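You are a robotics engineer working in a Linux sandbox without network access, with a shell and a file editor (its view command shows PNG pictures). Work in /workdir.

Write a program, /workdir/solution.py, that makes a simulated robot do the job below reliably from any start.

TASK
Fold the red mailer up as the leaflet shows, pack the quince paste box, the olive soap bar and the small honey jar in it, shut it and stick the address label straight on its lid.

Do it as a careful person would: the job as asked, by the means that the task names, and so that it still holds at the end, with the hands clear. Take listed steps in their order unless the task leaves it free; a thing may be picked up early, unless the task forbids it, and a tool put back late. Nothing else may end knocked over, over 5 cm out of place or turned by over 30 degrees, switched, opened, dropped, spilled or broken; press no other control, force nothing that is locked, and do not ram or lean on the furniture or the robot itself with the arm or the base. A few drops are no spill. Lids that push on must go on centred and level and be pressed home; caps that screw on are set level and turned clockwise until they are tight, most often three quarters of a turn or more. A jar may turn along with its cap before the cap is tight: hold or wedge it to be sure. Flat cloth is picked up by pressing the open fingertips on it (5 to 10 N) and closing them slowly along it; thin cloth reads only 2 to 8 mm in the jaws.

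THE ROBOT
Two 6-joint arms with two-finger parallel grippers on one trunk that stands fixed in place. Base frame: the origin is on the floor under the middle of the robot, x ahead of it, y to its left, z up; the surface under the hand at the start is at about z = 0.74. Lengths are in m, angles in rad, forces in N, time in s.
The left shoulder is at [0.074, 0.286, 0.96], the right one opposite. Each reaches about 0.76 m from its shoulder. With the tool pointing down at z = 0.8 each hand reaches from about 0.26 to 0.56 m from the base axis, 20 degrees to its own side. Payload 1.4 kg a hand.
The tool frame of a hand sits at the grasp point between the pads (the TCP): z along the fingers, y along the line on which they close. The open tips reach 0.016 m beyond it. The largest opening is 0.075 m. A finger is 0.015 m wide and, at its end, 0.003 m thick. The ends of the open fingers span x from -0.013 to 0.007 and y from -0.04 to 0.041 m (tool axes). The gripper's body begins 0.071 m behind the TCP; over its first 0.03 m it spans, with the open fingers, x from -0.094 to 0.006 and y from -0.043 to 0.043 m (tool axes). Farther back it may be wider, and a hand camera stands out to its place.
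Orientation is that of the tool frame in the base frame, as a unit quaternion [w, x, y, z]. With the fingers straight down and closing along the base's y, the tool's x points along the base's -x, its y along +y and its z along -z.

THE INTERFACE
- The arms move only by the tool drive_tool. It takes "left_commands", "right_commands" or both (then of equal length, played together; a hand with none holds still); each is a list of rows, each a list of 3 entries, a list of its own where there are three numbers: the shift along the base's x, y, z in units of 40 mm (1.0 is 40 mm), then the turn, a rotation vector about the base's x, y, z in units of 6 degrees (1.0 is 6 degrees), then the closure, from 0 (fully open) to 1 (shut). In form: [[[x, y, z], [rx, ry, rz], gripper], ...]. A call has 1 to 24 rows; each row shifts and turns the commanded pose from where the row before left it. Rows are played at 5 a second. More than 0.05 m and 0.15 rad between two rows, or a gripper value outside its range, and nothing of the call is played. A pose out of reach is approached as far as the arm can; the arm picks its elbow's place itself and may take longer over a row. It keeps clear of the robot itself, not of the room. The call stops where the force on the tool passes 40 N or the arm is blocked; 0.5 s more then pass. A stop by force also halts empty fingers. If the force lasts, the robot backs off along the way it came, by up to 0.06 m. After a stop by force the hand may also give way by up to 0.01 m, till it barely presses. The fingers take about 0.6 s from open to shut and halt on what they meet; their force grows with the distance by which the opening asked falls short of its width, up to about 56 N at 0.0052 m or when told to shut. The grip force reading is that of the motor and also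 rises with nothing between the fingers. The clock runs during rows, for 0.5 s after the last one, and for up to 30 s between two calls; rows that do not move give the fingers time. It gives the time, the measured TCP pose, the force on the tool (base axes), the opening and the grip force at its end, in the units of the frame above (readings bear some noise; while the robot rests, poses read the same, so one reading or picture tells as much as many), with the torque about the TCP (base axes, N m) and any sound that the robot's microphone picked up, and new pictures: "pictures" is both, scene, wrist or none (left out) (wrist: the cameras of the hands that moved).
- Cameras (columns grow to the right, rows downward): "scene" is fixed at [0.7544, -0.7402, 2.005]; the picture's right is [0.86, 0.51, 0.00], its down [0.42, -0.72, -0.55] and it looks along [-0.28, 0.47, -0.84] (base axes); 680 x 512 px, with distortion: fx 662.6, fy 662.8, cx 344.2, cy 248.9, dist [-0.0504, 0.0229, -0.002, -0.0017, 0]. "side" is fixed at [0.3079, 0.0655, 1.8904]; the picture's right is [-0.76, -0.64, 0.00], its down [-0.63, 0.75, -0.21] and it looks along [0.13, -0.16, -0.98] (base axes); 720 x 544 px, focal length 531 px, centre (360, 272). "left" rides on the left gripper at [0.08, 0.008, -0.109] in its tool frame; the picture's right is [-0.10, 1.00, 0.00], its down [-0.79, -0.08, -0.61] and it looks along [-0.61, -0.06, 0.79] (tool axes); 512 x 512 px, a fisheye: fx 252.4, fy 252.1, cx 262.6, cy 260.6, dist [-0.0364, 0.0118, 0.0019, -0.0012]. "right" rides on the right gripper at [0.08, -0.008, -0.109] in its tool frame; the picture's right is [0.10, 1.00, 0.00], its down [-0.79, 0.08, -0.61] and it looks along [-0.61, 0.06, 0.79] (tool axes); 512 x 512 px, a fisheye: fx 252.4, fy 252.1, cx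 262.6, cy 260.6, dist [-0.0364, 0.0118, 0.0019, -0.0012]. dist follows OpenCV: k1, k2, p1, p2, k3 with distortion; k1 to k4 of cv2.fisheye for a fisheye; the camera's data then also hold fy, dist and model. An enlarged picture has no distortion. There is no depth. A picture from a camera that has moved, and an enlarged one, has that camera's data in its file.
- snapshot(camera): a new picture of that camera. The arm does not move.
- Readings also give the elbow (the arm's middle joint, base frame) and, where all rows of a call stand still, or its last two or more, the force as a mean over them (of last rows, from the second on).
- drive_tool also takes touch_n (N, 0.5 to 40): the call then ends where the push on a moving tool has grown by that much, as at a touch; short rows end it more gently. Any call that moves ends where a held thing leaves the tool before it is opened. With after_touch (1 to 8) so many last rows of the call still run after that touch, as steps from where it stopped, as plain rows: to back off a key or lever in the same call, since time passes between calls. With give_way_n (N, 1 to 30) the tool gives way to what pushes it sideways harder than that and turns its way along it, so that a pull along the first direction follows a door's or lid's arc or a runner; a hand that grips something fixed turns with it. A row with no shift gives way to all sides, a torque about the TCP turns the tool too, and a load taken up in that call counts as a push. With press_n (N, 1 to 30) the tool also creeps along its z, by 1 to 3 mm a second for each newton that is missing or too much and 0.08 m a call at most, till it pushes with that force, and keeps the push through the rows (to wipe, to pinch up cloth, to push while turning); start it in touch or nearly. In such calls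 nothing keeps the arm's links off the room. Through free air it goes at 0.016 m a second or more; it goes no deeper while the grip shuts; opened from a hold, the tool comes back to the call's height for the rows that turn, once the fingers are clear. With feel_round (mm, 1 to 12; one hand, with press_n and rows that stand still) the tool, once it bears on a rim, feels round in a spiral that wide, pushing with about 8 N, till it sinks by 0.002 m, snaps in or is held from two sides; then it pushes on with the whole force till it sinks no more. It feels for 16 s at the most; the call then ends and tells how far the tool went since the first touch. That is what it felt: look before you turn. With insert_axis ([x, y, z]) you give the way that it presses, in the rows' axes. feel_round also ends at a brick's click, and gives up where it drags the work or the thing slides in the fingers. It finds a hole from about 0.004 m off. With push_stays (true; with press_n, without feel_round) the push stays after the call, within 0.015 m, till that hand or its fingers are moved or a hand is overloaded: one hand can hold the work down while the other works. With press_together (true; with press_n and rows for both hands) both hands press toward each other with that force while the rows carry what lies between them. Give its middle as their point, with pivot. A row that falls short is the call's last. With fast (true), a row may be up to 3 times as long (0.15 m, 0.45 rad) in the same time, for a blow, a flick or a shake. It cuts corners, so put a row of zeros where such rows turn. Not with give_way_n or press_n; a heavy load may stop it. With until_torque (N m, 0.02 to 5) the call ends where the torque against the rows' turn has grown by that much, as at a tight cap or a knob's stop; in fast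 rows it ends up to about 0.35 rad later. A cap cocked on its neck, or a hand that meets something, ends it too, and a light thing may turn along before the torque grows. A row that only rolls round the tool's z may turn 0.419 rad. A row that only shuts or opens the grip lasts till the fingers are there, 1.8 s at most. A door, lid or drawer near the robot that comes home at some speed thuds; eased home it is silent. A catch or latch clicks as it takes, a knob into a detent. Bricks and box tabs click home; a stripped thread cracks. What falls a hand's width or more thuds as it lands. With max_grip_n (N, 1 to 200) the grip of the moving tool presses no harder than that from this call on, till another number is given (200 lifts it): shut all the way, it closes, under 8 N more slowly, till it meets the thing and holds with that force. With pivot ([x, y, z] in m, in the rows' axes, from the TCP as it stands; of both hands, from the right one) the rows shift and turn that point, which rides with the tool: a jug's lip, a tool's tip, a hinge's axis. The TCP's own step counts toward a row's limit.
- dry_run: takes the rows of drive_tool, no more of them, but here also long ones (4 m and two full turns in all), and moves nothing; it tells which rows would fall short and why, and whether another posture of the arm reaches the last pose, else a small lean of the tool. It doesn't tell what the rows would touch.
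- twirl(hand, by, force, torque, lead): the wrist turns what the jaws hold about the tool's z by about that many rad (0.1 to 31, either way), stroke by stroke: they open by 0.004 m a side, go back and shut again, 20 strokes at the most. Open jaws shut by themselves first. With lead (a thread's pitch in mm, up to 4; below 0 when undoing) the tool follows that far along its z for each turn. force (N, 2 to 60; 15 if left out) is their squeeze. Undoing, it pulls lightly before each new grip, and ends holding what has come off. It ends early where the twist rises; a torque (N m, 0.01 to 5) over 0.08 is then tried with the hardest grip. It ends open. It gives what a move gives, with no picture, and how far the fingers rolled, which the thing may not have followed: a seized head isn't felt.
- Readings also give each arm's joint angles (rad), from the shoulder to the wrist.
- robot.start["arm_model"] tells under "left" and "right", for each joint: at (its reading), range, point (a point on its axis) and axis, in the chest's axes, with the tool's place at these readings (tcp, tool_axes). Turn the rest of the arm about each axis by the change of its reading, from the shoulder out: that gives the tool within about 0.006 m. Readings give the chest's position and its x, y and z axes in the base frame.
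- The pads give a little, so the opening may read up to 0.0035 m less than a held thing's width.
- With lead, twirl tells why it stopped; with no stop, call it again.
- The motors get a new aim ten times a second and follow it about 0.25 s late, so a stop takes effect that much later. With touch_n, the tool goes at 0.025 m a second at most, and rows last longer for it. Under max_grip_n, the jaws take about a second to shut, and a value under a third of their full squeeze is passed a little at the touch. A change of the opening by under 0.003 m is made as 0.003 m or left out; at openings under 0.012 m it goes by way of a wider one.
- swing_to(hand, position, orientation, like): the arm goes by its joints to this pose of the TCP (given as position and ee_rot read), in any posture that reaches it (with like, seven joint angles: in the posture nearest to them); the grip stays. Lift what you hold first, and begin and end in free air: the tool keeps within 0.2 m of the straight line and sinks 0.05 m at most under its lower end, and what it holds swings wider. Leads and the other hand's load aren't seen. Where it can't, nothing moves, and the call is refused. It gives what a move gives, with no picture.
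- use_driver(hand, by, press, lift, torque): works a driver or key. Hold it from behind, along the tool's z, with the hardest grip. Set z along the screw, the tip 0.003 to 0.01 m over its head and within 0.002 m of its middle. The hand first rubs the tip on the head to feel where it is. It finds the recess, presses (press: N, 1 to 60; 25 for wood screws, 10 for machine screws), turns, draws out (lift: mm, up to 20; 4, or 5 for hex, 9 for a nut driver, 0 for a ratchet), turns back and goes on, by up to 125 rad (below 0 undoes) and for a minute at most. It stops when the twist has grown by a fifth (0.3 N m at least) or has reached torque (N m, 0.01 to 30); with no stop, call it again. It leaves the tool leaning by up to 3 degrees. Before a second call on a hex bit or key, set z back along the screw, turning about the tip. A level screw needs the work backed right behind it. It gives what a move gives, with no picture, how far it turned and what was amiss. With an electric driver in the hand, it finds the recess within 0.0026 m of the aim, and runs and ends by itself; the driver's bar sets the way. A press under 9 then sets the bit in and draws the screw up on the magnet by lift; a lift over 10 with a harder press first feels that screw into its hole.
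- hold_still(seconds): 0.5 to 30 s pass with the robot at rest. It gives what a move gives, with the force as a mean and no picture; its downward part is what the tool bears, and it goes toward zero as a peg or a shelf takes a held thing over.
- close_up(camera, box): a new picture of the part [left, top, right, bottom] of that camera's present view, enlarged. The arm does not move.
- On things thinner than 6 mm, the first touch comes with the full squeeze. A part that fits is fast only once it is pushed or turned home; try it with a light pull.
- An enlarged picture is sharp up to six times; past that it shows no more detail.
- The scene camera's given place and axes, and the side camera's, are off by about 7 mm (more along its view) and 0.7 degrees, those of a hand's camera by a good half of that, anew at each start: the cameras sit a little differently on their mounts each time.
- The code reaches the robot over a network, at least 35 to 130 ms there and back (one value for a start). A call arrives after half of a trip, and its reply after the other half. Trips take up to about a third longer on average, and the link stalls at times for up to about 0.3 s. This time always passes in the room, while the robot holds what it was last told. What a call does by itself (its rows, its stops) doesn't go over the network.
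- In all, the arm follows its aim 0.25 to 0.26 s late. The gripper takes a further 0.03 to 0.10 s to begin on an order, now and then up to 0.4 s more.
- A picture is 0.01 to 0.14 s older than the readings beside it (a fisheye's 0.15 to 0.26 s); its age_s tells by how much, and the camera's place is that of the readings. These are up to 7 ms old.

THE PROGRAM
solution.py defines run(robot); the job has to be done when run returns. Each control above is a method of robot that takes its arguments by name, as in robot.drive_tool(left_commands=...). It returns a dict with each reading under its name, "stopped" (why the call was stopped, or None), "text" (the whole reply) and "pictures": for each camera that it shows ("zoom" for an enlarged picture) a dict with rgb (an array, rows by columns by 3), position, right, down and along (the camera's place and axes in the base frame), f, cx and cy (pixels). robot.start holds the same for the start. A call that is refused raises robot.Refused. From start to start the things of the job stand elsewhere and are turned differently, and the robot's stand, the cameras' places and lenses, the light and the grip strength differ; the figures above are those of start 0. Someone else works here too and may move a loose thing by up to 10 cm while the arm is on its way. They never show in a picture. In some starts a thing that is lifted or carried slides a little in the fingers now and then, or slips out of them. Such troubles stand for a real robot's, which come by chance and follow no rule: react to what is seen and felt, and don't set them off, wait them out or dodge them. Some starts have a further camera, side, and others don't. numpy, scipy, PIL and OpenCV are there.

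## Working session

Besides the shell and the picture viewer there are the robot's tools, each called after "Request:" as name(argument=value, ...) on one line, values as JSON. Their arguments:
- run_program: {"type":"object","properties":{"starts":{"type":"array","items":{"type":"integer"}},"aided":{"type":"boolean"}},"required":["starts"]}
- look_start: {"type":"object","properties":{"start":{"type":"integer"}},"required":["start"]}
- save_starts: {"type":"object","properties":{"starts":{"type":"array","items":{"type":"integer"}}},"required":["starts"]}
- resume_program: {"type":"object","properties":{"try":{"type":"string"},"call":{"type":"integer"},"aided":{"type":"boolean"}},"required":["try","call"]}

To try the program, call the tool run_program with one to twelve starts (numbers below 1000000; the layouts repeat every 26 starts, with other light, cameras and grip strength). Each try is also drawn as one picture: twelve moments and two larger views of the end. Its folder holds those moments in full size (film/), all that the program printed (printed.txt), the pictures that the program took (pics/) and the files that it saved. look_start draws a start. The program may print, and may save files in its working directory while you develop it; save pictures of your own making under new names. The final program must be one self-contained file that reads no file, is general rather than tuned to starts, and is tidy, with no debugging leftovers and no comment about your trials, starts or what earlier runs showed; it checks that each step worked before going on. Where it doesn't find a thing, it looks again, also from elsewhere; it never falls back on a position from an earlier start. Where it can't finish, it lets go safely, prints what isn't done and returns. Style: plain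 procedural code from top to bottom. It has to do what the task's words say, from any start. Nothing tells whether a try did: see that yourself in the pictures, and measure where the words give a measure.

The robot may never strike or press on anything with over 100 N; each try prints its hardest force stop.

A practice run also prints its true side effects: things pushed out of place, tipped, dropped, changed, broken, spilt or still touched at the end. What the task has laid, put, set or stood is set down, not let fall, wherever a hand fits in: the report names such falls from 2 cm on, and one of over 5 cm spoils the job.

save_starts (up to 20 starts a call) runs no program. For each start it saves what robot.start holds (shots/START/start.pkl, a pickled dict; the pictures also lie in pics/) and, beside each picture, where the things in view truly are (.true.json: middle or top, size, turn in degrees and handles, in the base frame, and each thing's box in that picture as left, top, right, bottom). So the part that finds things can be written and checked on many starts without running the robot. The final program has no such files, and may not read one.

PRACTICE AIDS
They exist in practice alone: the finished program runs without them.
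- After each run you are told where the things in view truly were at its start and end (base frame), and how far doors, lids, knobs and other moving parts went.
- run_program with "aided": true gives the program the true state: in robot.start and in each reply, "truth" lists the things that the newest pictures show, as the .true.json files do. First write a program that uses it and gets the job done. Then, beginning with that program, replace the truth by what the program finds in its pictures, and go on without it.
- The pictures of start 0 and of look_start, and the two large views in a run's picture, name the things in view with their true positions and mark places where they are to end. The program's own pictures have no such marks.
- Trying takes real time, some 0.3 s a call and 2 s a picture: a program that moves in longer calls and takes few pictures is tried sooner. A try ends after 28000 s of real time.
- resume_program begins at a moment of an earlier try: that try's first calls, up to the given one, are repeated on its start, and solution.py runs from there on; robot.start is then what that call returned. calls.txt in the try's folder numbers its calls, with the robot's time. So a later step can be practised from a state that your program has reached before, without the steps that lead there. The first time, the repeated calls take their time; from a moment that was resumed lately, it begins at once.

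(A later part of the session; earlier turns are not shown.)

```bash
cd /workdir; cat src/e_fold.py
```

```text
# ---------------------------------------------------------------- keeping track of the mailer

def angle(name):
    return S['mailer'][SLOT[name]]


def lookout(hand):
    """The way point from which a hand looks at the mailer, clear of the other arm."""
    R, middle = down(35 * OUT[hand], 25), spot(*MIDDLE / 2)
    for aside in 0.2, 0.24, 0.28, 0.32:
        eye = vec(np.clip(middle[0] - 0.17, 0.22, 0.33), np.clip(middle[1], -0.05, 0.15) - aside * OUT[hand], 1.09)
        point = way_point(eye - R @ (EYE - TIP), R, 0)
        if not S['holder'] or clearance(hand, reach(hand, point['p'], R)) > 0.05:
            break
    return point


def measure_mailer(views, expected, slots, wide=False):
    """Fits the mailer's state to views, first by its outline and then by its edges. The creases in slots may have any angle."""
    steps = np.r_[0.02, 0.02, 5, [8.0 * (slot in slots) for slot in SLOT.values()]]
    spread = np.r_[0.01, 0.01, 3, [10 if slot in slots else 4 if abs(expected[slot]) > 3 else 0.5 for slot in SLOT.values()]]
    outline = outline_score(views)
    score = lambda state: outline(state) - len(views) * np.abs(state - expected)[3:].sum() / 2
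    shifts = [(x, y, yaw) for x in (-0.07, 0, 0.07) for y in (-0.07, 0, 0.07) for yaw in (-25, 0, 25)] if wide else [(0, 0, 0)]
    state = max((climb(score, np.r_[expected[:3] + shift, expected[3:]], steps * (np.arange(len(steps)) < 3), 2) for shift in shifts),
                key=lambda result: result[1])[0]
    fit = None
    for _ in range(2):
        before = state
        for slot in slots:
            trials = np.r_[state[slot], expected[slot], -45:125:15]
            state = max((np.r_[state[:slot], trial, state[slot + 1:]] for trial in trials), key=score)
        if fit is None or np.abs(state - before).max() > 12:
            fit = fit_mailer(views, climb(score, state, steps, 3)[0], spread)
            state, outline = fit['state'], outline_score(fit['views'])
    return fit


def observe(expected=None):
    """Looks at the mailer with the free hands. expected tells the creases that were worked on, and their likely angles."""
    hands = ['left'] if S['carried'] else [hand for hand in HANDS if hand != S['holder']]
    state = S['mailer'].copy()
    slots = [SLOT[name] for name in expected or {}]
    state[slots] = list((expected or {}).values())
    for wide in False, True, True:
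        go_to({hand: lookout(hand) for hand in hands}, rest=2)
        views = [photograph(hand) for hand in hands]
        fit = measure_mailer(views, np.r_[search_blank(views)[:3], state[3:]] if wide and angle('back') < 45 else state, slots, wide)
        stow(*hands)
        if fit['fitting'] > 40 * len(hands) and fit['share'] > 0.55:
            S['mailer'] = fit['state']
            return
        slots = [slot for slot in SLOT.values() if abs(state[slot]) > 3 or slot in slots] if wide else slots
    raise Trouble('the mailer is not in the shape that it should have')


def withdraw(hand):
    """Lets go, but not of the label, draws the hand back the way that it points and puts it away."""
    p, R = tip(hand), pose(hand)[1]
    opening = min(75, width(hand) / MM + 15 * (width(hand) > 0.001))
    follow({hand: [way_point(p, R, None if S['carried'] == LABEL else closure(opening), 0 * Z)]}, rest=3, max_grip_n=200)
    for point in p - 0.06 * R[:, 2], vec(*(p - 0.08 * R[:, 2])[:2], 0.97):
        if p[2] < 0.96 and margin(hand, point, R) > 1:
            move(hand, point, rest=0)
    stow(hand)


def back_off():
    """Puts back what is carried, and takes the hands away from the work, the holding one last."""
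    for _ in range(4):
        try:
            if S['carried'] in GOODS:
                put_back()
            for hand in sorted(HANDS, key=lambda hand: hand == S['holder']):
                withdraw(hand)
            S['holder'] = None
            return
        except Balked:
            continue
    raise Trouble('the hands do not come free')


def persist(what, done, step, *arguments, creases=(), tries=4):
    """Repeats a step, which works on these creases, till it shows to be done."""
    for _ in range(tries):
        if done():
            return
        try:
            step(*arguments)
        except Balked:
            back_off()
            observe({name: angle(name) for name in creases})
    if not done():
        raise Trouble(what)


# ---------------------------------------------------------------- laying the flat blank ready

# Points of the blank's rim (mm) at which a finger can push it round, with the way into the card there.
CATCHES = [((205, -56.2), (0, 1)), ((180, -57.7), (0, 1)), ((128, 158), (-0.82, 0.57)), ((140.3, 195), (-1, 0)), ((82, 266), (-1, 0)),
           ((-180, 57.7), (0, -1)), ((-205, 56.2), (0, -1)), ((-151.5, -88), (1, 0)), ((112, -121), (0, 1))]


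def stroke(hand, point, inward, spin, pinned):
    """As much of the way of a finger that pushes the blank round its middle as the arm can go, and its worth.

    The finger scrapes the table, where it would dig in if it went away from its arm."""
    pivot, path, worth = spot(*MIDDLE), [], 0
    holder = reach(OTHER[hand], pivot, *outward(OTHER[hand], pivot, 30))
    ahead = np.sign(spin) * cross(Z, point - pivot)
    for degrees in np.linspace(0, spin, int(abs(spin) / 7) + 2) if (point - 0.02 * inward)[0] > 0.345 else ():
        p, onward = pivot + about(Z, degrees) @ (point - 0.004 * inward - pivot), about(Z, degrees) @ unit(ahead)
        R, at = outward(hand, p)
        q, drawn = reach(hand, p, R, at), -onward[:2] @ heading(azimuth(hand, p))
        if p[0] < 0.27 or q is None or drawn < -0.3 or pinned and (holder is None or clearance(hand, q, holder) < 0.025):
            break
        path.append(way_point(p, R, 1, (4 + 3 * drawn) * onward - (4 + 2 * drawn) * Z, at))
        worth += (ahead @ inward) * (1 + 0.8 * R[2, 0]) * (degrees != 0)
    return worth, hand, path, inward


def turn_blank(spin, pinned):
    """One hand pushes the blank's rim round; the other pins its middle, or it drifts."""
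    pivot, mirror = spot(*MIDDLE), vec(np.sign(spin), 1, 1)
    spin = np.sign(spin) * min(abs(spin), 70 if pinned else 18)
    worth, hand, path, inward = max((stroke(hand, spot(*vec(*point, 0) * mirror), way(*vec(*inward, 0) * mirror), spin, pinned)
                                     for hand in HANDS for point, inward in CATCHES), key=lambda option: option[0])
    if not worth:
        if pinned:
            return turn_blank(spin, False)
        raise Trouble('the blank cannot be turned')
    R, at = outward(OTHER[hand], pivot, 30)
    if pinned:
        press_on(OTHER[hand], pivot + 0.003 * Z, R, 2, at)
    press_on(hand, path[0]['p'] - 0.024 * inward, path[0]['R'], 3, path[0]['at'])
    follow({hand: path}, speed=0.08)
    follow({hand: [way_point(tip(hand) + 0.01 * Z, push=0 * Z), way_point(tip(hand) + 0.07 * Z)]}, rest=0)
    if pinned:
        follow({OTHER[hand]: [way_point(push=0 * Z, at=at), way_point(pivot + 0.07 * Z, at=at)]}, rest=0)
    S['mailer'][2] += 0.85 * wrap(bearing(path[-1]['p'] - pivot) - bearing(path[0]['p'] - pivot))
    S['mailer'][:2] += (pivot - spot(*MIDDLE))[:2]


def blank_offset():
    """How far the blank's middle has to move, and how far the blank has to turn."""
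    return vec(*S['stages']['flat'], TABLE) + MIDDLE * MM - spot(*MIDDLE), wrap(-S['mailer'][2])


def blank_ready():
    shift, spin = blank_offset()
    return np.linalg.norm(shift) < 0.015 and abs(spin) < 6


def move_blank():
    shift, spin = blank_offset()
    if np.linalg.norm(shift) > 0.03 or abs(spin) < 6:
        shift *= min(1, 0.12 / np.linalg.norm(shift))
        slide('left' if spot(*MIDDLE)[1] + shift[1] / 2 > 0 else 'right', spot(*MIDDLE) + 0.003 * Z, shift)
        S['mailer'][:2] += shift[:2]
    else:
        stuck, S['spin'] = abs(spin - S['spin']) < min(8, abs(spin) / 2), spin
        turn_blank(spin, not stuck)
    observe()


# ---------------------------------------------------------------- the front and back walls

def lift_edge(hand, hinge, out, length, R):
    """Gives a flat flap a first bend: one finger pins its crease, the other takes its edge and rolls it up."""
    side, axis, opening = np.sign(R[:, 1] @ out), cross(out, Z), length + 0.01
    inner = corner(np.degrees(np.arcsin(-R[2, 0]))) - side * (opening / 2 + 0.0015) * Y
    pin = hinge - 0.0065 * out + 0.003 * Z
    travel(hand, pin + 0.05 * Z, about(axis, -2.3) @ R, closure(opening / MM), inner)
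    move(hand, pin + 0.008 * Z, at=inner, speed=0.1)
    settle(hand)
    follow({hand: [way_point(pin, at=inner), way_point(push=-20 * Z, at=inner + side * 0.008 * Y)]}, speed=0.04)
    inner = inner + side * 0.0025 * Y
    move(hand, pin, grip=1, at=inner, rest=3, max_grip_n=9)
    caught = width(hand) > length - 0.012
    if caught:
        follow({hand: [way_point(pin, about(axis, degrees) @ R, push=-20 * Z, at=inner) for degrees in (10, 25, 38)]})
        caught = width(hand) > length - 0.012
        follow({hand: [way_point(pin, about(axis, 16) @ R, push=-20 * Z, at=inner)]}, speed=0.15, rest=0)
    move(hand, pin + 0.002 * Z, push=0 * Z, at=inner)
    follow({hand: [way_point(grip=0, at=inner), way_point(pin + 0.02 * Z, at=inner), way_point(pin + 0.06 * Z, R, at=inner)]},
           max_grip_n=200, rest=0)
    return caught


def on_wall(end, x, radius, degrees, roll, moment=0.0):
    """The fingers on the outside of the back (end 1) or front (end -1) wall, so far from its crease."""
    c, s = heading(degrees)
    p = spot(x, end * (61.5 + radius * c + 4.5 * s), max(4, 1.5 + radius * s - 4.5 * c))
    return way_point(p, held(0, 0, -end * roll), 1, way(0, -end * s, c) * moment / (radius * MM))


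def overbend(hand, end, x, roll, top):
    """Presses a wall far past upright and keeps it there, so that it springs back to upright."""
    degrees = top - 6
    for _ in range(6):
        follow({hand: [on_wall(end, x, 52, degrees, roll, 0.75)]}, speed=0.08, rest=5)
        off = tip(hand) - spot(x, end * 61.5, 1.5)
        now = bearing((off @ way(0, end), off[2])) + np.degrees(0.0045 / np.hypot(off @ way(0, end), off[2]))
        degrees = min(degrees + 0.7 * max(0, top - now % 360), top + 25)


def under_tuck(back, lid, tuck, depth, roll, push=0.0):
    """The fingers under the tuck flap, so far in from its edge, with the creases up to there at these angles."""
    normal = heading(back + lid + tuck + 90)
    y, z = (61.5, 1.5) + 63 * heading(back) + 119.7 * heading(back + lid) + (55.7 - depth) * heading(back + lid + tuck) - 4.5 * normal
    return way_point(spot(0, y, max(z, 4)), held(0, 0, -roll), 1, way(0, *normal) * push)


def bend_tuck_and_front():
    expected = {}
    if angle('front') < 8:
        expected['front'] = 16 * lift_edge('right', spot(-30, -61.5), way(0, -1), 0.063, held(0, 22))
        stow('right')
    if angle('tuck') < 8:
        expected['tuck'] = 14 * lift_edge('left', spot(0, 244.3), way(0, 1), 0.0557, held(0))
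    observe(expected)


def raise_back_wall():
    """The right hand holds the base; the left lifts the lid by the tuck flap, then gets at the wall under it."""
    if angle('back') < 8:
        persist('the flaps do not come off the table', lambda: min(angle('tuck'), angle('front')) > 8, bend_tuck_and_front,
                creases=('tuck', 'front'))
    wall = lambda *values: on_wall(1, 0, *values)
    press_on('right', spot(0, -42, 5), held(0, 0, 52), 16)
    travel('left', spot(0, 315, 50), held(0, 0, -45), 1)
    follow({'left': [wall(250, 3, 45)]}, speed=0.15, rest=0)
    follow({'left': [wall(248, 0, 45), wall(230, 0, 45)]}, speed=0.05, rest=0)
    follow({'left': [under_tuck(*values) for values in ((5, 5, 20, 14, 52, 0.5), (15, 13, 22, 28, 60, 1), (35, 28, 20, 28, 60, 1.5),
                                                        (55, 43, 20, 28, 60, 2), (68, 53, 20, 28, 55, 2))]})
    follow({'left': [under_tuck(55, 43, 20, 28, 60), under_tuck(35, 28, 20, 28, 65), under_tuck(20, 15, 18, 28, 65),
                     wall(130, 16, 65)]}, speed=0.2, rest=0)
    follow({'left': [wall(52, *values) for values in ((18, 65), (40, 65, 0.15), (65, 60, 0.25), (90, 50, 0.35), (110, 42, 0.5),
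                                                      (130, 35, 0.6))]}, speed=0.1, rest=0)
    overbend('left', 1, 0, 30, 166)
    follow({'left': [wall(52, 115, 40), wall(52, 90, 50), wall(52, 60, 60), wall(100, 40, 60),
                     way_point(spot(-40, 220, 110), held(0, 10, -45))]}, speed=0.15, rest=0)
    follow({'right': [way_point(push=0 * Z), way_point(spot(0, -42, 35)), way_point(spot(0, -110, 100))]}, rest=0)
    stow(*HANDS)
    observe({'back': 97, 'lid': -7, 'left back ear': -43, 'right back ear': -43})


def round_the_lid():
    """The left hand's way from behind the upright lid to over the base."""
    return [way_point(spot(-150, 170, 210), held(0, 25, -10), 1), way_point(spot(-150, -25, 210), held(0, 25, 10)),
            way_point(spot(-50, -25, 110))]


def raise_front_wall():
    if angle('front') < 8:
        return bend_tuck_and_front()
    wall = lambda *values: on_wall(-1, 25, *values)
    follow({'left': round_the_lid() + [way_point(spot(-50, -20, 70))]}, speed=0.22, rest=0)
    press_on('left', spot(-50, 20, 3), held(0, 25, 12), 16, corner(25), 0.027)
    travel('right', spot(25, -140, 50), held(0, 0, 45), 1)
    follow({'right': [wall(75, 10, 45)]}, speed=0.15, rest=0)
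    follow({'right': [wall(73, 0, 45), wall(54, 0, 45)]}, speed=0.05, rest=0)
    follow({'right': [wall(52, *values) for values in ((20, 50, 0.1), (40, 55, 0.15), (65, 55, 0.25), (90, 55, 0.3), (110, 55, 0.4),
                                                       (130, 55, 0.45))]}, speed=0.1, rest=0)
    overbend('right', -1, 25, 50, 170)
    follow({'right': [wall(52, 120, 50), wall(52, 90, 50), wall(60, 60, 45), wall(100, 60, 45)]}, speed=0.15, rest=0)
    follow({'left': [way_point(push=0 * Z), way_point(spot(-50, 10, 25))] + round_the_lid()[::-1]}, speed=0.18, rest=0)
    stow(*HANDS)
    observe({'front': 96, 'left front ear': -44, 'right front ear': -44})


def lies_at(stage):
    return np.linalg.norm(S['mailer'][:2] - S['stages'][stage]) < 0.016 and abs(wrap(S['mailer'][2] + 90)) < 7


def carry(stage):
    """Takes the mailer by its front wall and slides it to its place for a stage, with the lid away from the robot."""
    let_go_of_base()
    on_front = lambda z, opening: way_point(spot(0, -61.5 - 31.5 * heading(angle('front'))[0], z), held(0, 15), closure(opening))
    if wrap(S['mailer'][2]) > -45:
        follow({'left': round_the_lid()}, speed=0.22, rest=0)
    go_to({'left': on_front(100, 40)})
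    follow({'left': [on_front(33, 40)]}, speed=0.1)
    settle('left')
    move('left', grip=1, max_grip_n=15, rest=3)
    if not 0.0012 < width('left') < 0.007:
        raise Balked('the front wall is not in the fingers')
    start, path = S['mailer'][:3].copy(), []
    change = vec(*S['stages'][stage] - start[:2], wrap(-90 - start[2]))
    S['mailer'][SLOT['front']] = 90
    for share in np.linspace(0, 1, 10)[1:]:
        S['mailer'][:3] = start + share * change
        path.append(on_front(33, 0))
    follow({'left': path}, speed=0.12)
    settle('left')
    follow({'left': [on_front(33, 30)]}, max_grip_n=200)
    follow({'left': [on_front(120, 30)]}, rest=0)
    observe()


# ---------------------------------------------------------------- the ears and the side walls
# s is measured from the mailer's middle out to the side of the hand in question.

def at_side(hand, s, y, z):
    return spot(OUT[hand] * s, y, z)


def side_way(hand, v):
    return way(OUT[hand] * v[0], v[1], v[2])


def mirrored(hand, yaw=0, lean=0, roll=0):
    return held(90 + OUT[hand] * yaw, lean, OUT[hand] * roll)


def on_base(hand, z, press=0.0, s=57, y=-6):
    return way_point(at_side(hand, s, y, z), mirrored(hand, -22, 26, 10), 1, -press * Z, corner(26))


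def let_go_of_base():
    hand, S['holder'] = S['holder'], None
    if hand:
        follow({hand: [on_base(hand, 5), on_base(hand, 40, y=-8), on_base(hand, 110, s=62, y=-20), on_base(hand, 130, s=170, y=-25)]},
               speed=0.15, rest=0)
        stow(hand)


def hold_base(hand):
    """Presses the base to the table with this hand, and sees where that has left the mailer."""
    if S['holder'] and (S['holder'] != hand or np.linalg.norm(tip(hand, corner(26)) - on_base(hand, 5)['p']) > 0.01):
        let_go_of_base()
        observe()
    if not S['holder']:
        go_to({hand: on_base(hand, 110, s=62, y=-20)})
        follow({hand: [on_base(hand, 50, y=-8)]})
        settle(hand, within=0.002)
        follow({hand: touch_down(on_base(hand, 3)['p'], 16, corner(26))})
        S['holder'] = hand
        observe()


def bend_inner_wall(hand):
    let_go_of_base()
    caught = lift_edge(hand, at_side(hand, 168, -5, 0), way(OUT[hand], 0), 0.0603, mirrored(hand, 0, 30))
    travel(hand, at_side(hand, 200, -20, 120), mirrored(hand, 0, 20, 10), 1)
    observe({hand + ' inner': 14 * caught})


def on_ear(hand, end, degrees, attitude, push=0.0, off=0.0):
    """The fingers on the outside of a back (end 1) or front (end -1) ear that is turned in by so much."""
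    c, s = heading(np.clip(angle('back' if end > 0 else 'front'), 80, 90))
    up, inward = vec(0, end * c, s), vec(0, -end * s, c)
    c, s = heading(degrees)
    normal, height, radius = inward * c - X * s, np.interp(degrees, (25, 80), (18, 25)), np.interp(degrees, (25, 80), (43, 37))
    p = vec(95, end * 61.5, 1.5) + height * up + radius * (X * c + inward * s) - (off + 6) * normal
    return way_point(at_side(hand, *p), mirrored(hand, *attitude), 1, side_way(hand, normal) * push)


def ears_in(hand):
    return min(angle(hand + ' front ear'), angle(hand + ' back ear')) > 65


def fold_ears(hand):
    """Sweeps the ears of one side in, each far past square."""
    hold_base(OTHER[hand])
    front, back = (lambda *values, **options: on_ear(hand, -1, *values, **options),
                   lambda *values, **options: on_ear(hand, 1, *values, **options))
    free = lambda s, y, z, attitude: way_point(at_side(hand, s, y, z), mirrored(hand, *attitude), 1, 0 * Z)
    if angle(hand + ' front ear') <= 65:
        go_to({hand: free(135, -128, 95, (-42, 0, 45))})
        follow({hand: [free(120, -128, 20, (-42, 0, 45))]})
        settle(hand, within=0.002)
        follow({hand: [front(-30, (-45, 0, 45)), front(-5, (-45, 0, 43)),
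                       front(25, (-42, 0, 40), 0.3), front(60, (-25, 0, 40), 0.5), front(90, (-15, 3, 42), 1),
                       front(120, (-10, 5, 37), 1), front(150, (-8, 6, 33), 1)]}, rest=12)
        follow({hand: [front(120, (-10, 5, 37)), front(90, (-12, 5, 42), off=8), free(135, -15, 50, (-8, 8, 42))]}, speed=0.18, rest=0)
    if angle(hand + ' back ear') <= 65:
        go_to({hand: free(175, 0, 70, (-5, 15, 45))})
        follow({hand: [free(185, 126, 70, (-5, 24, 50)), free(122, 127, 21, (-5, 22, 50))]}, speed=0.18)
        settle(hand, within=0.002)
        follow({hand: [back(-30, (-5, 16, 48)), back(-5, (-2, 13, 46)), back(25, (-2, 8, 42), 0.3), back(60, (-12, 3, 42), 0.5),
                       back(90, (-25, 0, 43), 1), back(120, (-40, 3, 42), 1), back(159, (-52, 5, 42), 1)]}, rest=12)
        follow({hand: [back(120, (-40, 0, 42)), back(90, (-25, 0, 45), off=8), free(135, 5, 60, (-20, 5, 42))]}, speed=0.18, rest=0)
    follow({hand: [free(200, 0, 95, (0, 15, 45))]}, speed=0.18, rest=0)
    observe({hand + ' front ear': 92, hand + ' back ear': 85})


def seat_back_ear(hand):
    """Draws the back wall upright by its ear, which stands too high for the side wall otherwise."""
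    at = lambda y, z, opening, push=0 * Z: way_point(at_side(hand, 95, y, z), mirrored(hand, 0, 30, 5), closure(opening), push)
    go_to({hand: at(10, 100, 45)})
    follow({hand: [at(30, 65, 45), at(30, 40, 45)]}, speed=0.1, rest=0)
    follow({hand: [at(30, 40, 0)]}, rest=3, max_grip_n=6)
    follow({hand: [at(24, 29, 0, way(0, -1, -4))]}, speed=0.04, rest=4)
    follow({hand: [at(24, 29, 45)]}, speed=0.05, rest=2, max_grip_n=200)
    follow({hand: [at(10, 100, 45)]}, speed=0.15, rest=0)


def fork(hand, s, z, opening, lean, roll, push=(0, 0)):
    """The hand over a side wall, placed by its inner finger."""
    return way_point(at_side(hand, s, -3, z), mirrored(hand, 0, lean, roll), closure(opening), side_way(hand, (push[0], 0, push[1])),
                     corner(lean) + OUT[hand] * opening / 2 * MM * Y)


def on_inner_wall(outer, curl, radius, off):
    """A point (s, z) off the back of the inner wall, and the way to push there; curl is its angle to the outer wall."""
    top, normal = np.interp(curl, (0, 60, 180), (0, 12, 90)), heading(outer + curl + 90)
    return (98.3, 1.5) + 63 * heading(outer) + 6.7 * heading(outer + top) + radius * heading(outer + curl) - off * normal, normal


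def straddle(hand, outer, curl, radius, height):
    """One finger curls the inner wall over while the other keeps the outer wall up."""
    p, normal = on_inner_wall(outer, curl, radius, 2.5)
    gap = (98.3, 1.5) + height * heading(outer) - 3 * heading(outer + 90) - p
    push = (45 + curl) / radius
    support = max(0, (170 - push * (p - (98.3, 1.5)) @ heading(outer + curl)) / height)
    return fork(hand, *p, np.linalg.norm(gap), 28, np.clip(-bearing(gap), 6, 58), push * normal + support * heading(outer + 90))


def roll_side(hand):
    """Gets under the side flap, raises it and rolls the inner wall over the ears."""
    go_to({hand: fork(hand, 250, 50, 0, 15, 45)})
    follow({hand: [fork(hand, 243, 12, 0, 15, 45)]}, speed=0.15, rest=0)
    follow({hand: [fork(hand, 241, 4, 0, 15, 45), fork(hand, 220, 4, 0, 15, 45)]}, speed=0.05, rest=0)
    path = []
    for outer, curl, radius, opening, roll, push in ((8, 20, 48, 0, 50, 0.5), (25, 28, 40, 0, 55, 1.2), (45, 34, 39, 0, 55, 1.2),
                                                     (65, 36, 39, 0, 48, 1.3), (66, 36, 39, 64, 48, 1.3)):
        p, normal = on_inner_wall(outer, curl, radius, 4.5)
        path.append(fork(hand, *p, opening, 25, roll, push * normal))
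    follow({hand: path[:-1]}, rest=0)
    lag = 0 * Z
    for point in path[-1:] + [straddle(hand, *values) for values in ((82, 40, 41, 45), (92, 52, 42, 45), (92, 75, 42, 42), (92, 100, 42, 40),
                                                                     (91, 125, 41, 37), (89, 150, 40, 33), (89, 168, 38, 29))]:
        follow({hand: [{**point, 'p': point['p'] + lag}]}, speed=0.07, late=True)
        lag = np.clip(lag - 0.7 * (tip(hand, point['at']) - point['p']), -0.015, 0.015)


def clicks():
    return sum(line.count('click') for line in S['reading']['text'].split('\n') if line.startswith('heard'))


def lock_side(hand):
    """Pinches the double wall together from its foot up and presses it down. Returns how many tabs were heard to click."""
    on_top = lambda z, opening, press=0: way_point(at_side(hand, 93, 0, z), mirrored(hand, 0, 28), closure(opening), -press * Z, corner(28))
    heard = 0
    follow({hand: [fork(hand, 68, 36, 34, 28, 6), fork(hand, 68, 5, 34, 28, 4, (0, -8))], OTHER[hand]: [on_base(OTHER[hand], 5, 9)]},
           speed=0.05, rest=2)
    for path, options in (([fork(hand, 70, 5, 32, 28, 4), fork(hand, 90, 5, 9, 28, 0), way_point(grip=1)], dict(rest=4)),
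                          ([fork(hand, 87, 5, 16, 28, 0), fork(hand, 87, 22, 16, 28, 0)], {}),
                          ([way_point(grip=1)], dict(rest=4)),
                          ([way_point(push=-16 * Z)], dict(rest=6, max_grip_n=7)),
                          ([way_point(push=0 * Z), way_point(grip=closure(26))], dict(rest=2, max_grip_n=200)),
                          ([on_top(20, 26), on_top(85, 26), on_top(80, 0)], dict(rest=3)),
                          ([on_top(67, 0), on_top(67, 0, 20)], dict(rest=3))):
        follow({hand: path}, speed=0.05, **options)
        heard += clicks()
    follow({hand: [on_top(67, 0), on_top(110, 0)]}, speed=0.1, rest=0)
    travel(hand, at_side(hand, 200, -25, 130), mirrored(hand, 0, 20, 10))
    return heard


def fold_side(hand):
    if angle(hand + ' outer') < 8 and angle(hand + ' inner') < 7:
        return bend_inner_wall(hand)
    if not ears_in(hand):
        return fold_ears(hand)
    if S['locked']:
        hold_base(OTHER[hand])
    else:
        carry('ears')
        hold_base(OTHER[hand])
        seat_back_ear(hand)
    roll_side(hand)
    heard = lock_side(hand)
    let_go_of_base()
    observe({hand + ' outer': 90, hand + ' top': 92, hand + ' inner': 88})
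    if heard and angle(hand + ' outer') > 80:
        S['locked'].append(hand)
        for name in 'front', 'back', hand + ' front ear', hand + ' back ear':
            S['mailer'][SLOT[name]] = 90
```

```bash
cd /workdir; cat src/d_goods.py
```

```text
# ---------------------------------------------------------------- room on the table

# The room that each thing takes up about its place (mm): the label's is its own and its feeder's.
BLOCKS = {QUINCE: [((-35, -23, 0), (35, 23, 18))], SOAP: [((-33, -21, 0), (33, 21, 18))], JAR: [((-22, -22, 0), (22, 22, 38))],
          LABEL: [((-43, -30, 70), (0, 30, 78)), ((-19, -60, 0), (99, 60, 78))]}
# For each stage: where the mailer lies, the farthest it may move left, a disc (y, radius) and an oblong that must be clear.
ROOMS = dict(flat=((0.4, 0.0), 0.09, (0.055, 0.285), ((-0.03, -0.255), (0.125, 0.365))),
             ears=((0.465, 0.04), 0.12, (0, 0.25), ((-0.05, -0.275), (0.09, 0.295))),
             wall=((0.465, 0.04), 0.2, (0, 0), ((-0.05, -0.37), (0.09, 0))),
             shut=((0.415, 0.02), 0.06, (0, 0.2), ((-0.12, -0.23), (0.06, 0.25))))


def room_gap(stage, where, points):
    """How far points lie outside the room that a stage of the work needs."""
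    (ahead, radius), (low, high) = ROOMS[stage][2:]
    local = points[:, :2] - where
    return min((np.linalg.norm(local - (0, ahead), axis=1) - radius).min(), np.maximum(low - local, local - high).max(1).min())


def plan_stages():
    """Chooses for each stage where the mailer is to lie, clear of the label's feeder."""
    x, y, yaw = S['things'][LABEL]
    outline = np.vstack([along_outline(oblong(*(high - low)[:2]) + (low + high) / 2, 15)[0] for low, high in np.array(BLOCKS[LABEL])])
    outline = outline * MM @ about(Z, yaw).T + vec(x, y, 0)
    S['stages'] = {}
    for stage, (where, limit, *_) in ROOMS.items():
        where = vec(*where)
        while room_gap(stage, where, outline) < 0.02 and where[1] < limit:
            where[1] += 0.005
        S['stages'][stage] = where


def in_the_way(name, place, grown=0.0):
    return any(room_gap(stage, where, footprint(name, place, grown)) < 0.005 for stage, where in S['stages'].items())


def gap_to_others(name, points):
    """How near points come to the other things on the table."""
    gaps = [1.0]
    for other, (x, y, yaw) in S['things'].items():
        local = (points - vec(x, y, TABLE)) @ about(Z, yaw) / MM
        for low, high in BLOCKS[other] if other != name else ():
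            gaps.append(np.linalg.norm(np.maximum(np.maximum(low - local, local - high), 0), axis=1).min() * MM)
    return min(gaps)


def hand_points(point):
    """Points on the fingers, the body and the camera of a hand at a way point."""
    half, levels = 37.5 * (1 - point['grip']), vec(-71, -55, -40, 14)
    fingers = [(x, side * (half + np.interp(z, levels, (22, 20, 15, 3))), z) for z in range(-70, 15, 12)
               for x in np.linspace(np.interp(z, levels, (-100, -97, -60, -9)), 6, 4) for side in (-1, 1)]
    body = [(x, y, -71) for x in (-94, -44, 6) for y in (-60, 0, 60)]
    camera = [(x, y, z) for x in (62, 100) for y in (-22, 22) for z in (-100, -140)]
    return point['p'] + (np.array(fingers + body + camera) * MM - point['at']) @ point['R'].T


def ease(hand, name, *points):
    """The room (degrees or mm) that way points leave to the arm's joints and to things but this one; below 0: too little."""
    room = min(12, min(gap_to_others(name, hand_points(point)) for point in points) / MM - 7)
    for point in points:
        if room >= 0:
            room = min(room, margin(hand, point['p'], point['R'], point['at']) - 3)
    return room


# ---------------------------------------------------------------- finding and handling the goods

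GOODS = {QUINCE: dict(slot=(-43, 4, 90), lean=32, opening=75, squeeze=8, reads=44),
         SOAP: dict(slot=(26, -19, 0), lean=10, opening=75, squeeze=8, reads=42),
         JAR: dict(slot=(37, 29, 90), lean=40, opening=62, squeeze=14, reads=36)}
SURVEYS = (0.44, 0.33), (0.33, 0.38), (0.58, 0.3), (0.42, 0.05)


def top_of(name, place):
    return vec(place[0], place[1], TABLE + THINGS[name]['levels'][-1] * MM)


def look_at(hand, target, far):
    """A picture of a point, from about so far."""
    points = [gaze(target, down(azimuth(hand, target) + yaw, lean), far + more)
              for more in (0, 0.06, 0.12) for lean in (15, 0, 30, 45, -15, -30) for yaw in (0, -40, 40)]
    for point in points:
        if ease(hand, None, point) > 1:
            go_to({hand: point}, rest=2)
            return photograph(hand)
    return photograph(hand)


def find(name):
    """Looks for a thing where it was last seen, then all over its side of the table, and measures it from near by."""
    hand = THINGS[name]['hand']
    for survey in (None,) + SURVEYS * 2:
        place = S['things'].get(name)
        if survey:
            near = vec(survey[0], -survey[1] * OUT[hand], TABLE)
            place = seek(look_at(hand, near, 0.42), name, near, 0.3)
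        for _ in range(2):
            if place is not None:
                before, place = place, seek(look_at(hand, top_of(name, place), 0.21), name, place, 0.12)
                if place is not None and np.linalg.norm((place - before)[:2]) < 0.03:
                    S['things'][name] = place
                    return place
    raise Trouble(f'the {name} is not found')


def grasp_point(name, place, lean, height=0.0, opening=None):
    """The hand at a thing, or so many mm over it, with its back toward the place's bearing."""
    level = max(4, THINGS[name]['levels'][-1] - 24) + height
    p = vec(*(place[:2] - 0.003 * heading(place[2])), TABLE + level * MM)
    return way_point(p, down(place[2], lean), closure(GOODS[name]['opening'] if opening is None else opening), 0 * Z, corner(lean))


def grasp_ease(name, place, lean):
    return ease(THINGS[name]['hand'], name, grasp_point(name, place, lean), grasp_point(name, place, lean, 60))


def choose_grasp(name, place, leans):
    """The hand's bearing and lean for picking a thing up, or None."""
    if name == JAR:
        yaws = [(azimuth('right', top_of(name, place)) + skew, abs(skew) / 30) for skew in range(-105, 106, 15)]
    else:
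        yaws = [(place[2] + end + skew, abs(skew) / 2) for end in (0, 180) for skew in (0, -10, 10, -20, 20)]
    options = [(grasp_ease(name, vec(*place[:2], yaw), lean), cost + lean / 30, yaw, lean) for yaw, cost in yaws for lean in leans]
    options = [(room - cost, yaw, lean) for room, cost, yaw, lean in options if room >= 0]
    return max(options)[1:] if options else None


def holds(name):
    return abs(width(THINGS[name]['hand']) / MM - GOODS[name]['reads'] - 1.5) < 7


def pick_up(name, leans):
    """Lifts a thing a little. Returns the hand's lean, or None if no grasp with such a lean reaches it."""
    hand = THINGS[name]['hand']
    for _ in range(5):
        place = find(name)
        grasp = choose_grasp(name, place, leans)
        if grasp is None:
            return None
        yaw, lean = grasp
        go_to({hand: grasp_point(name, vec(*place[:2], yaw), lean, 60)}, rest=2)
        seen = seek(photograph(hand), name, place, 0.03)
        if seen is None or np.linalg.norm((seen - place)[:2]) > 0.012 or abs(wrap(seen[2] - place[2], 180)) > 8:
            continue
        at = lambda height, opening=None: grasp_point(name, vec(*seen[:2], yaw), lean, height, opening)
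        follow({hand: [at(THINGS[name]['levels'][-1] * 0.4 + 20)]}, rest=0)
        settle(hand)
        follow({hand: [at(0)]}, speed=0.06)
        follow({hand: [at(0, 0)]}, rest=4, max_grip_n=GOODS[name]['squeeze'])
        if holds(name):
            follow({hand: [at(25, 0)]}, speed=0.08)
            if holds(name):
                S.update(carried=name, taken=(vec(*seen[:2], yaw), lean))
                return lean
        follow({hand: [way_point(grip=at(0)['grip']), at(70)]}, max_grip_n=200)
    raise Trouble(f'the {name} cannot be picked up')


def set_down(name, place, lean, floor=0.0):
    """Lowers the held thing from close over a place, lets it go and lifts the hand off it."""
    hand = THINGS[name]['hand']
    at = lambda height, opening=0: grasp_point(name, place, lean, floor + height, opening)
    settle(hand)
    follow({hand: [at(0), {**at(0), 'push': -1.5 * Z}]}, speed=0.04, rest=2, carrying=True)
    opening = THINGS[name]['size'][1] + 11
    follow({hand: [at(0, opening)]}, rest=2, max_grip_n=200)
    S['carried'] = None
    follow({hand: [at(45, opening)]}, rest=0)


def put_back():
    """Sets the carried thing down where it was taken, if it is still in the fingers."""
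    name, (place, lean) = S['carried'], S['taken']
    hand = THINGS[name]['hand']
    if holds(name):
        follow({hand: [way_point(vec(*tip(hand)[:2], TABLE + 0.12), push=0 * Z)]}, rest=0, carrying=True)
        follow({hand: route(hand, grasp_point(name, place, lean, 105, 0)) + [grasp_point(name, place, lean, 20, 0)]}, carrying=True)
        set_down(name, place, lean)
        S['things'][name] = place
    S['carried'] = None


def choose_parking(name, lean):
    """A free place for the held thing, out of the way, where the grasp for packing reaches it."""
    hand, now = THINGS[name]['hand'], S['things'][name]
    nearest = min([0.375] + [place[0] for other, place in S['things'].items() if other != LABEL])
    places = [vec(x, -y * OUT[hand], yaw * OUT[hand]) for x in np.arange(nearest, 0.59, 0.025)
              for y in np.arange(0.3, 0.49 if hand == 'left' else 0.55, 0.02) for yaw in (0, -30, -60, 30)]
    places.sort(key=lambda place: np.linalg.norm((place - now)[:2]) + abs(place[2]) / 600)
    for least in 6, 0:
        for place in places:
            if not in_the_way(name, place, 8) and gap_to_others(name, footprint(name, place)) > 0.035 and \
                    min(grasp_ease(name, place, lean), grasp_ease(name, place, GOODS[name]['lean'])) >= least:
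                return place
    raise Trouble(f'there is no free place for the {name}')


def outward(hand, p, least=0.0):
    """The hand's attitude for touching a point, leaning out as far as the reach needs, and its lowest point then."""
    lean = np.clip((distance(hand, p) - 0.39) / 0.0042, least, 45)
    return down(azimuth(hand, p), lean), corner(lean)


def touch_down(p, press, at=TIP):
    """Way points that land a point of the hand softly and then press with it."""
    return [way_point(p + lift * Z, at=at) for lift in (0.02, 0.011, 0.005, 0)] + \
           [way_point(push=-share * press * Z, at=at) for share in ((0.2, 0.5, 1) if press > 5 else (1,))]


def press_on(hand, p, R, press, at=TIP, height=0.06):
    """Brings the shut fingers down on a point and keeps pressing."""
    travel(hand, p + height * Z, R, 1, at)
    move(hand, p + 0.02 * Z, at=at)
    settle(hand, within=0.002)
    follow({hand: touch_down(p, press, at)[1:]})


def slide(hand, p, shift):
    """Presses on a flat thing at a point and draws it along; the fingers slip, so they go farther."""
    end = p + 1.4 * shift
    R, at = outward(hand, max(p, end, key=lambda point: distance(hand, point)))
    press_on(hand, p, R, 4, at)
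    follow({hand: [way_point(push=2.2 * unit(shift) - 4 * Z, at=at), way_point(end, at=at)]}, speed=0.08)
    follow({hand: [way_point(tip(hand, at), push=0 * Z, at=at), way_point(tip(hand, at) + 0.06 * Z, at=at)]}, rest=0)


def park(name):
    """Moves a thing out of the way, to where it is easy to take."""
    hand = THINGS[name]['hand']
    lean = pick_up(name, (0, 15, 30, 45))
    start = top_of(name, S['things'][name])
    if lean is None:
        return slide(hand, start, 0.06 * unit(vec(0.4, -0.36 * OUT[hand], start[2]) - start))
    place = choose_parking(name, lean)
    between = np.linspace(vec(*start[:2], TABLE + 0.06), vec(*place[:2], TABLE + 0.06), 20)
    height = 25 if gap_to_others(name, between) > 0.1 or hand == 'left' else 100
    follow({hand: [way_point(tip(hand) + (height - 25) * MM * Z)]}, rest=0, carrying=True)
    follow({hand: route(hand, grasp_point(name, place, lean, height, 0)) + [grasp_point(name, place, lean, 20, 0)]}, rest=0,
           carrying=True)
    set_down(name, place, lean)
    S['things'][name] = place
```

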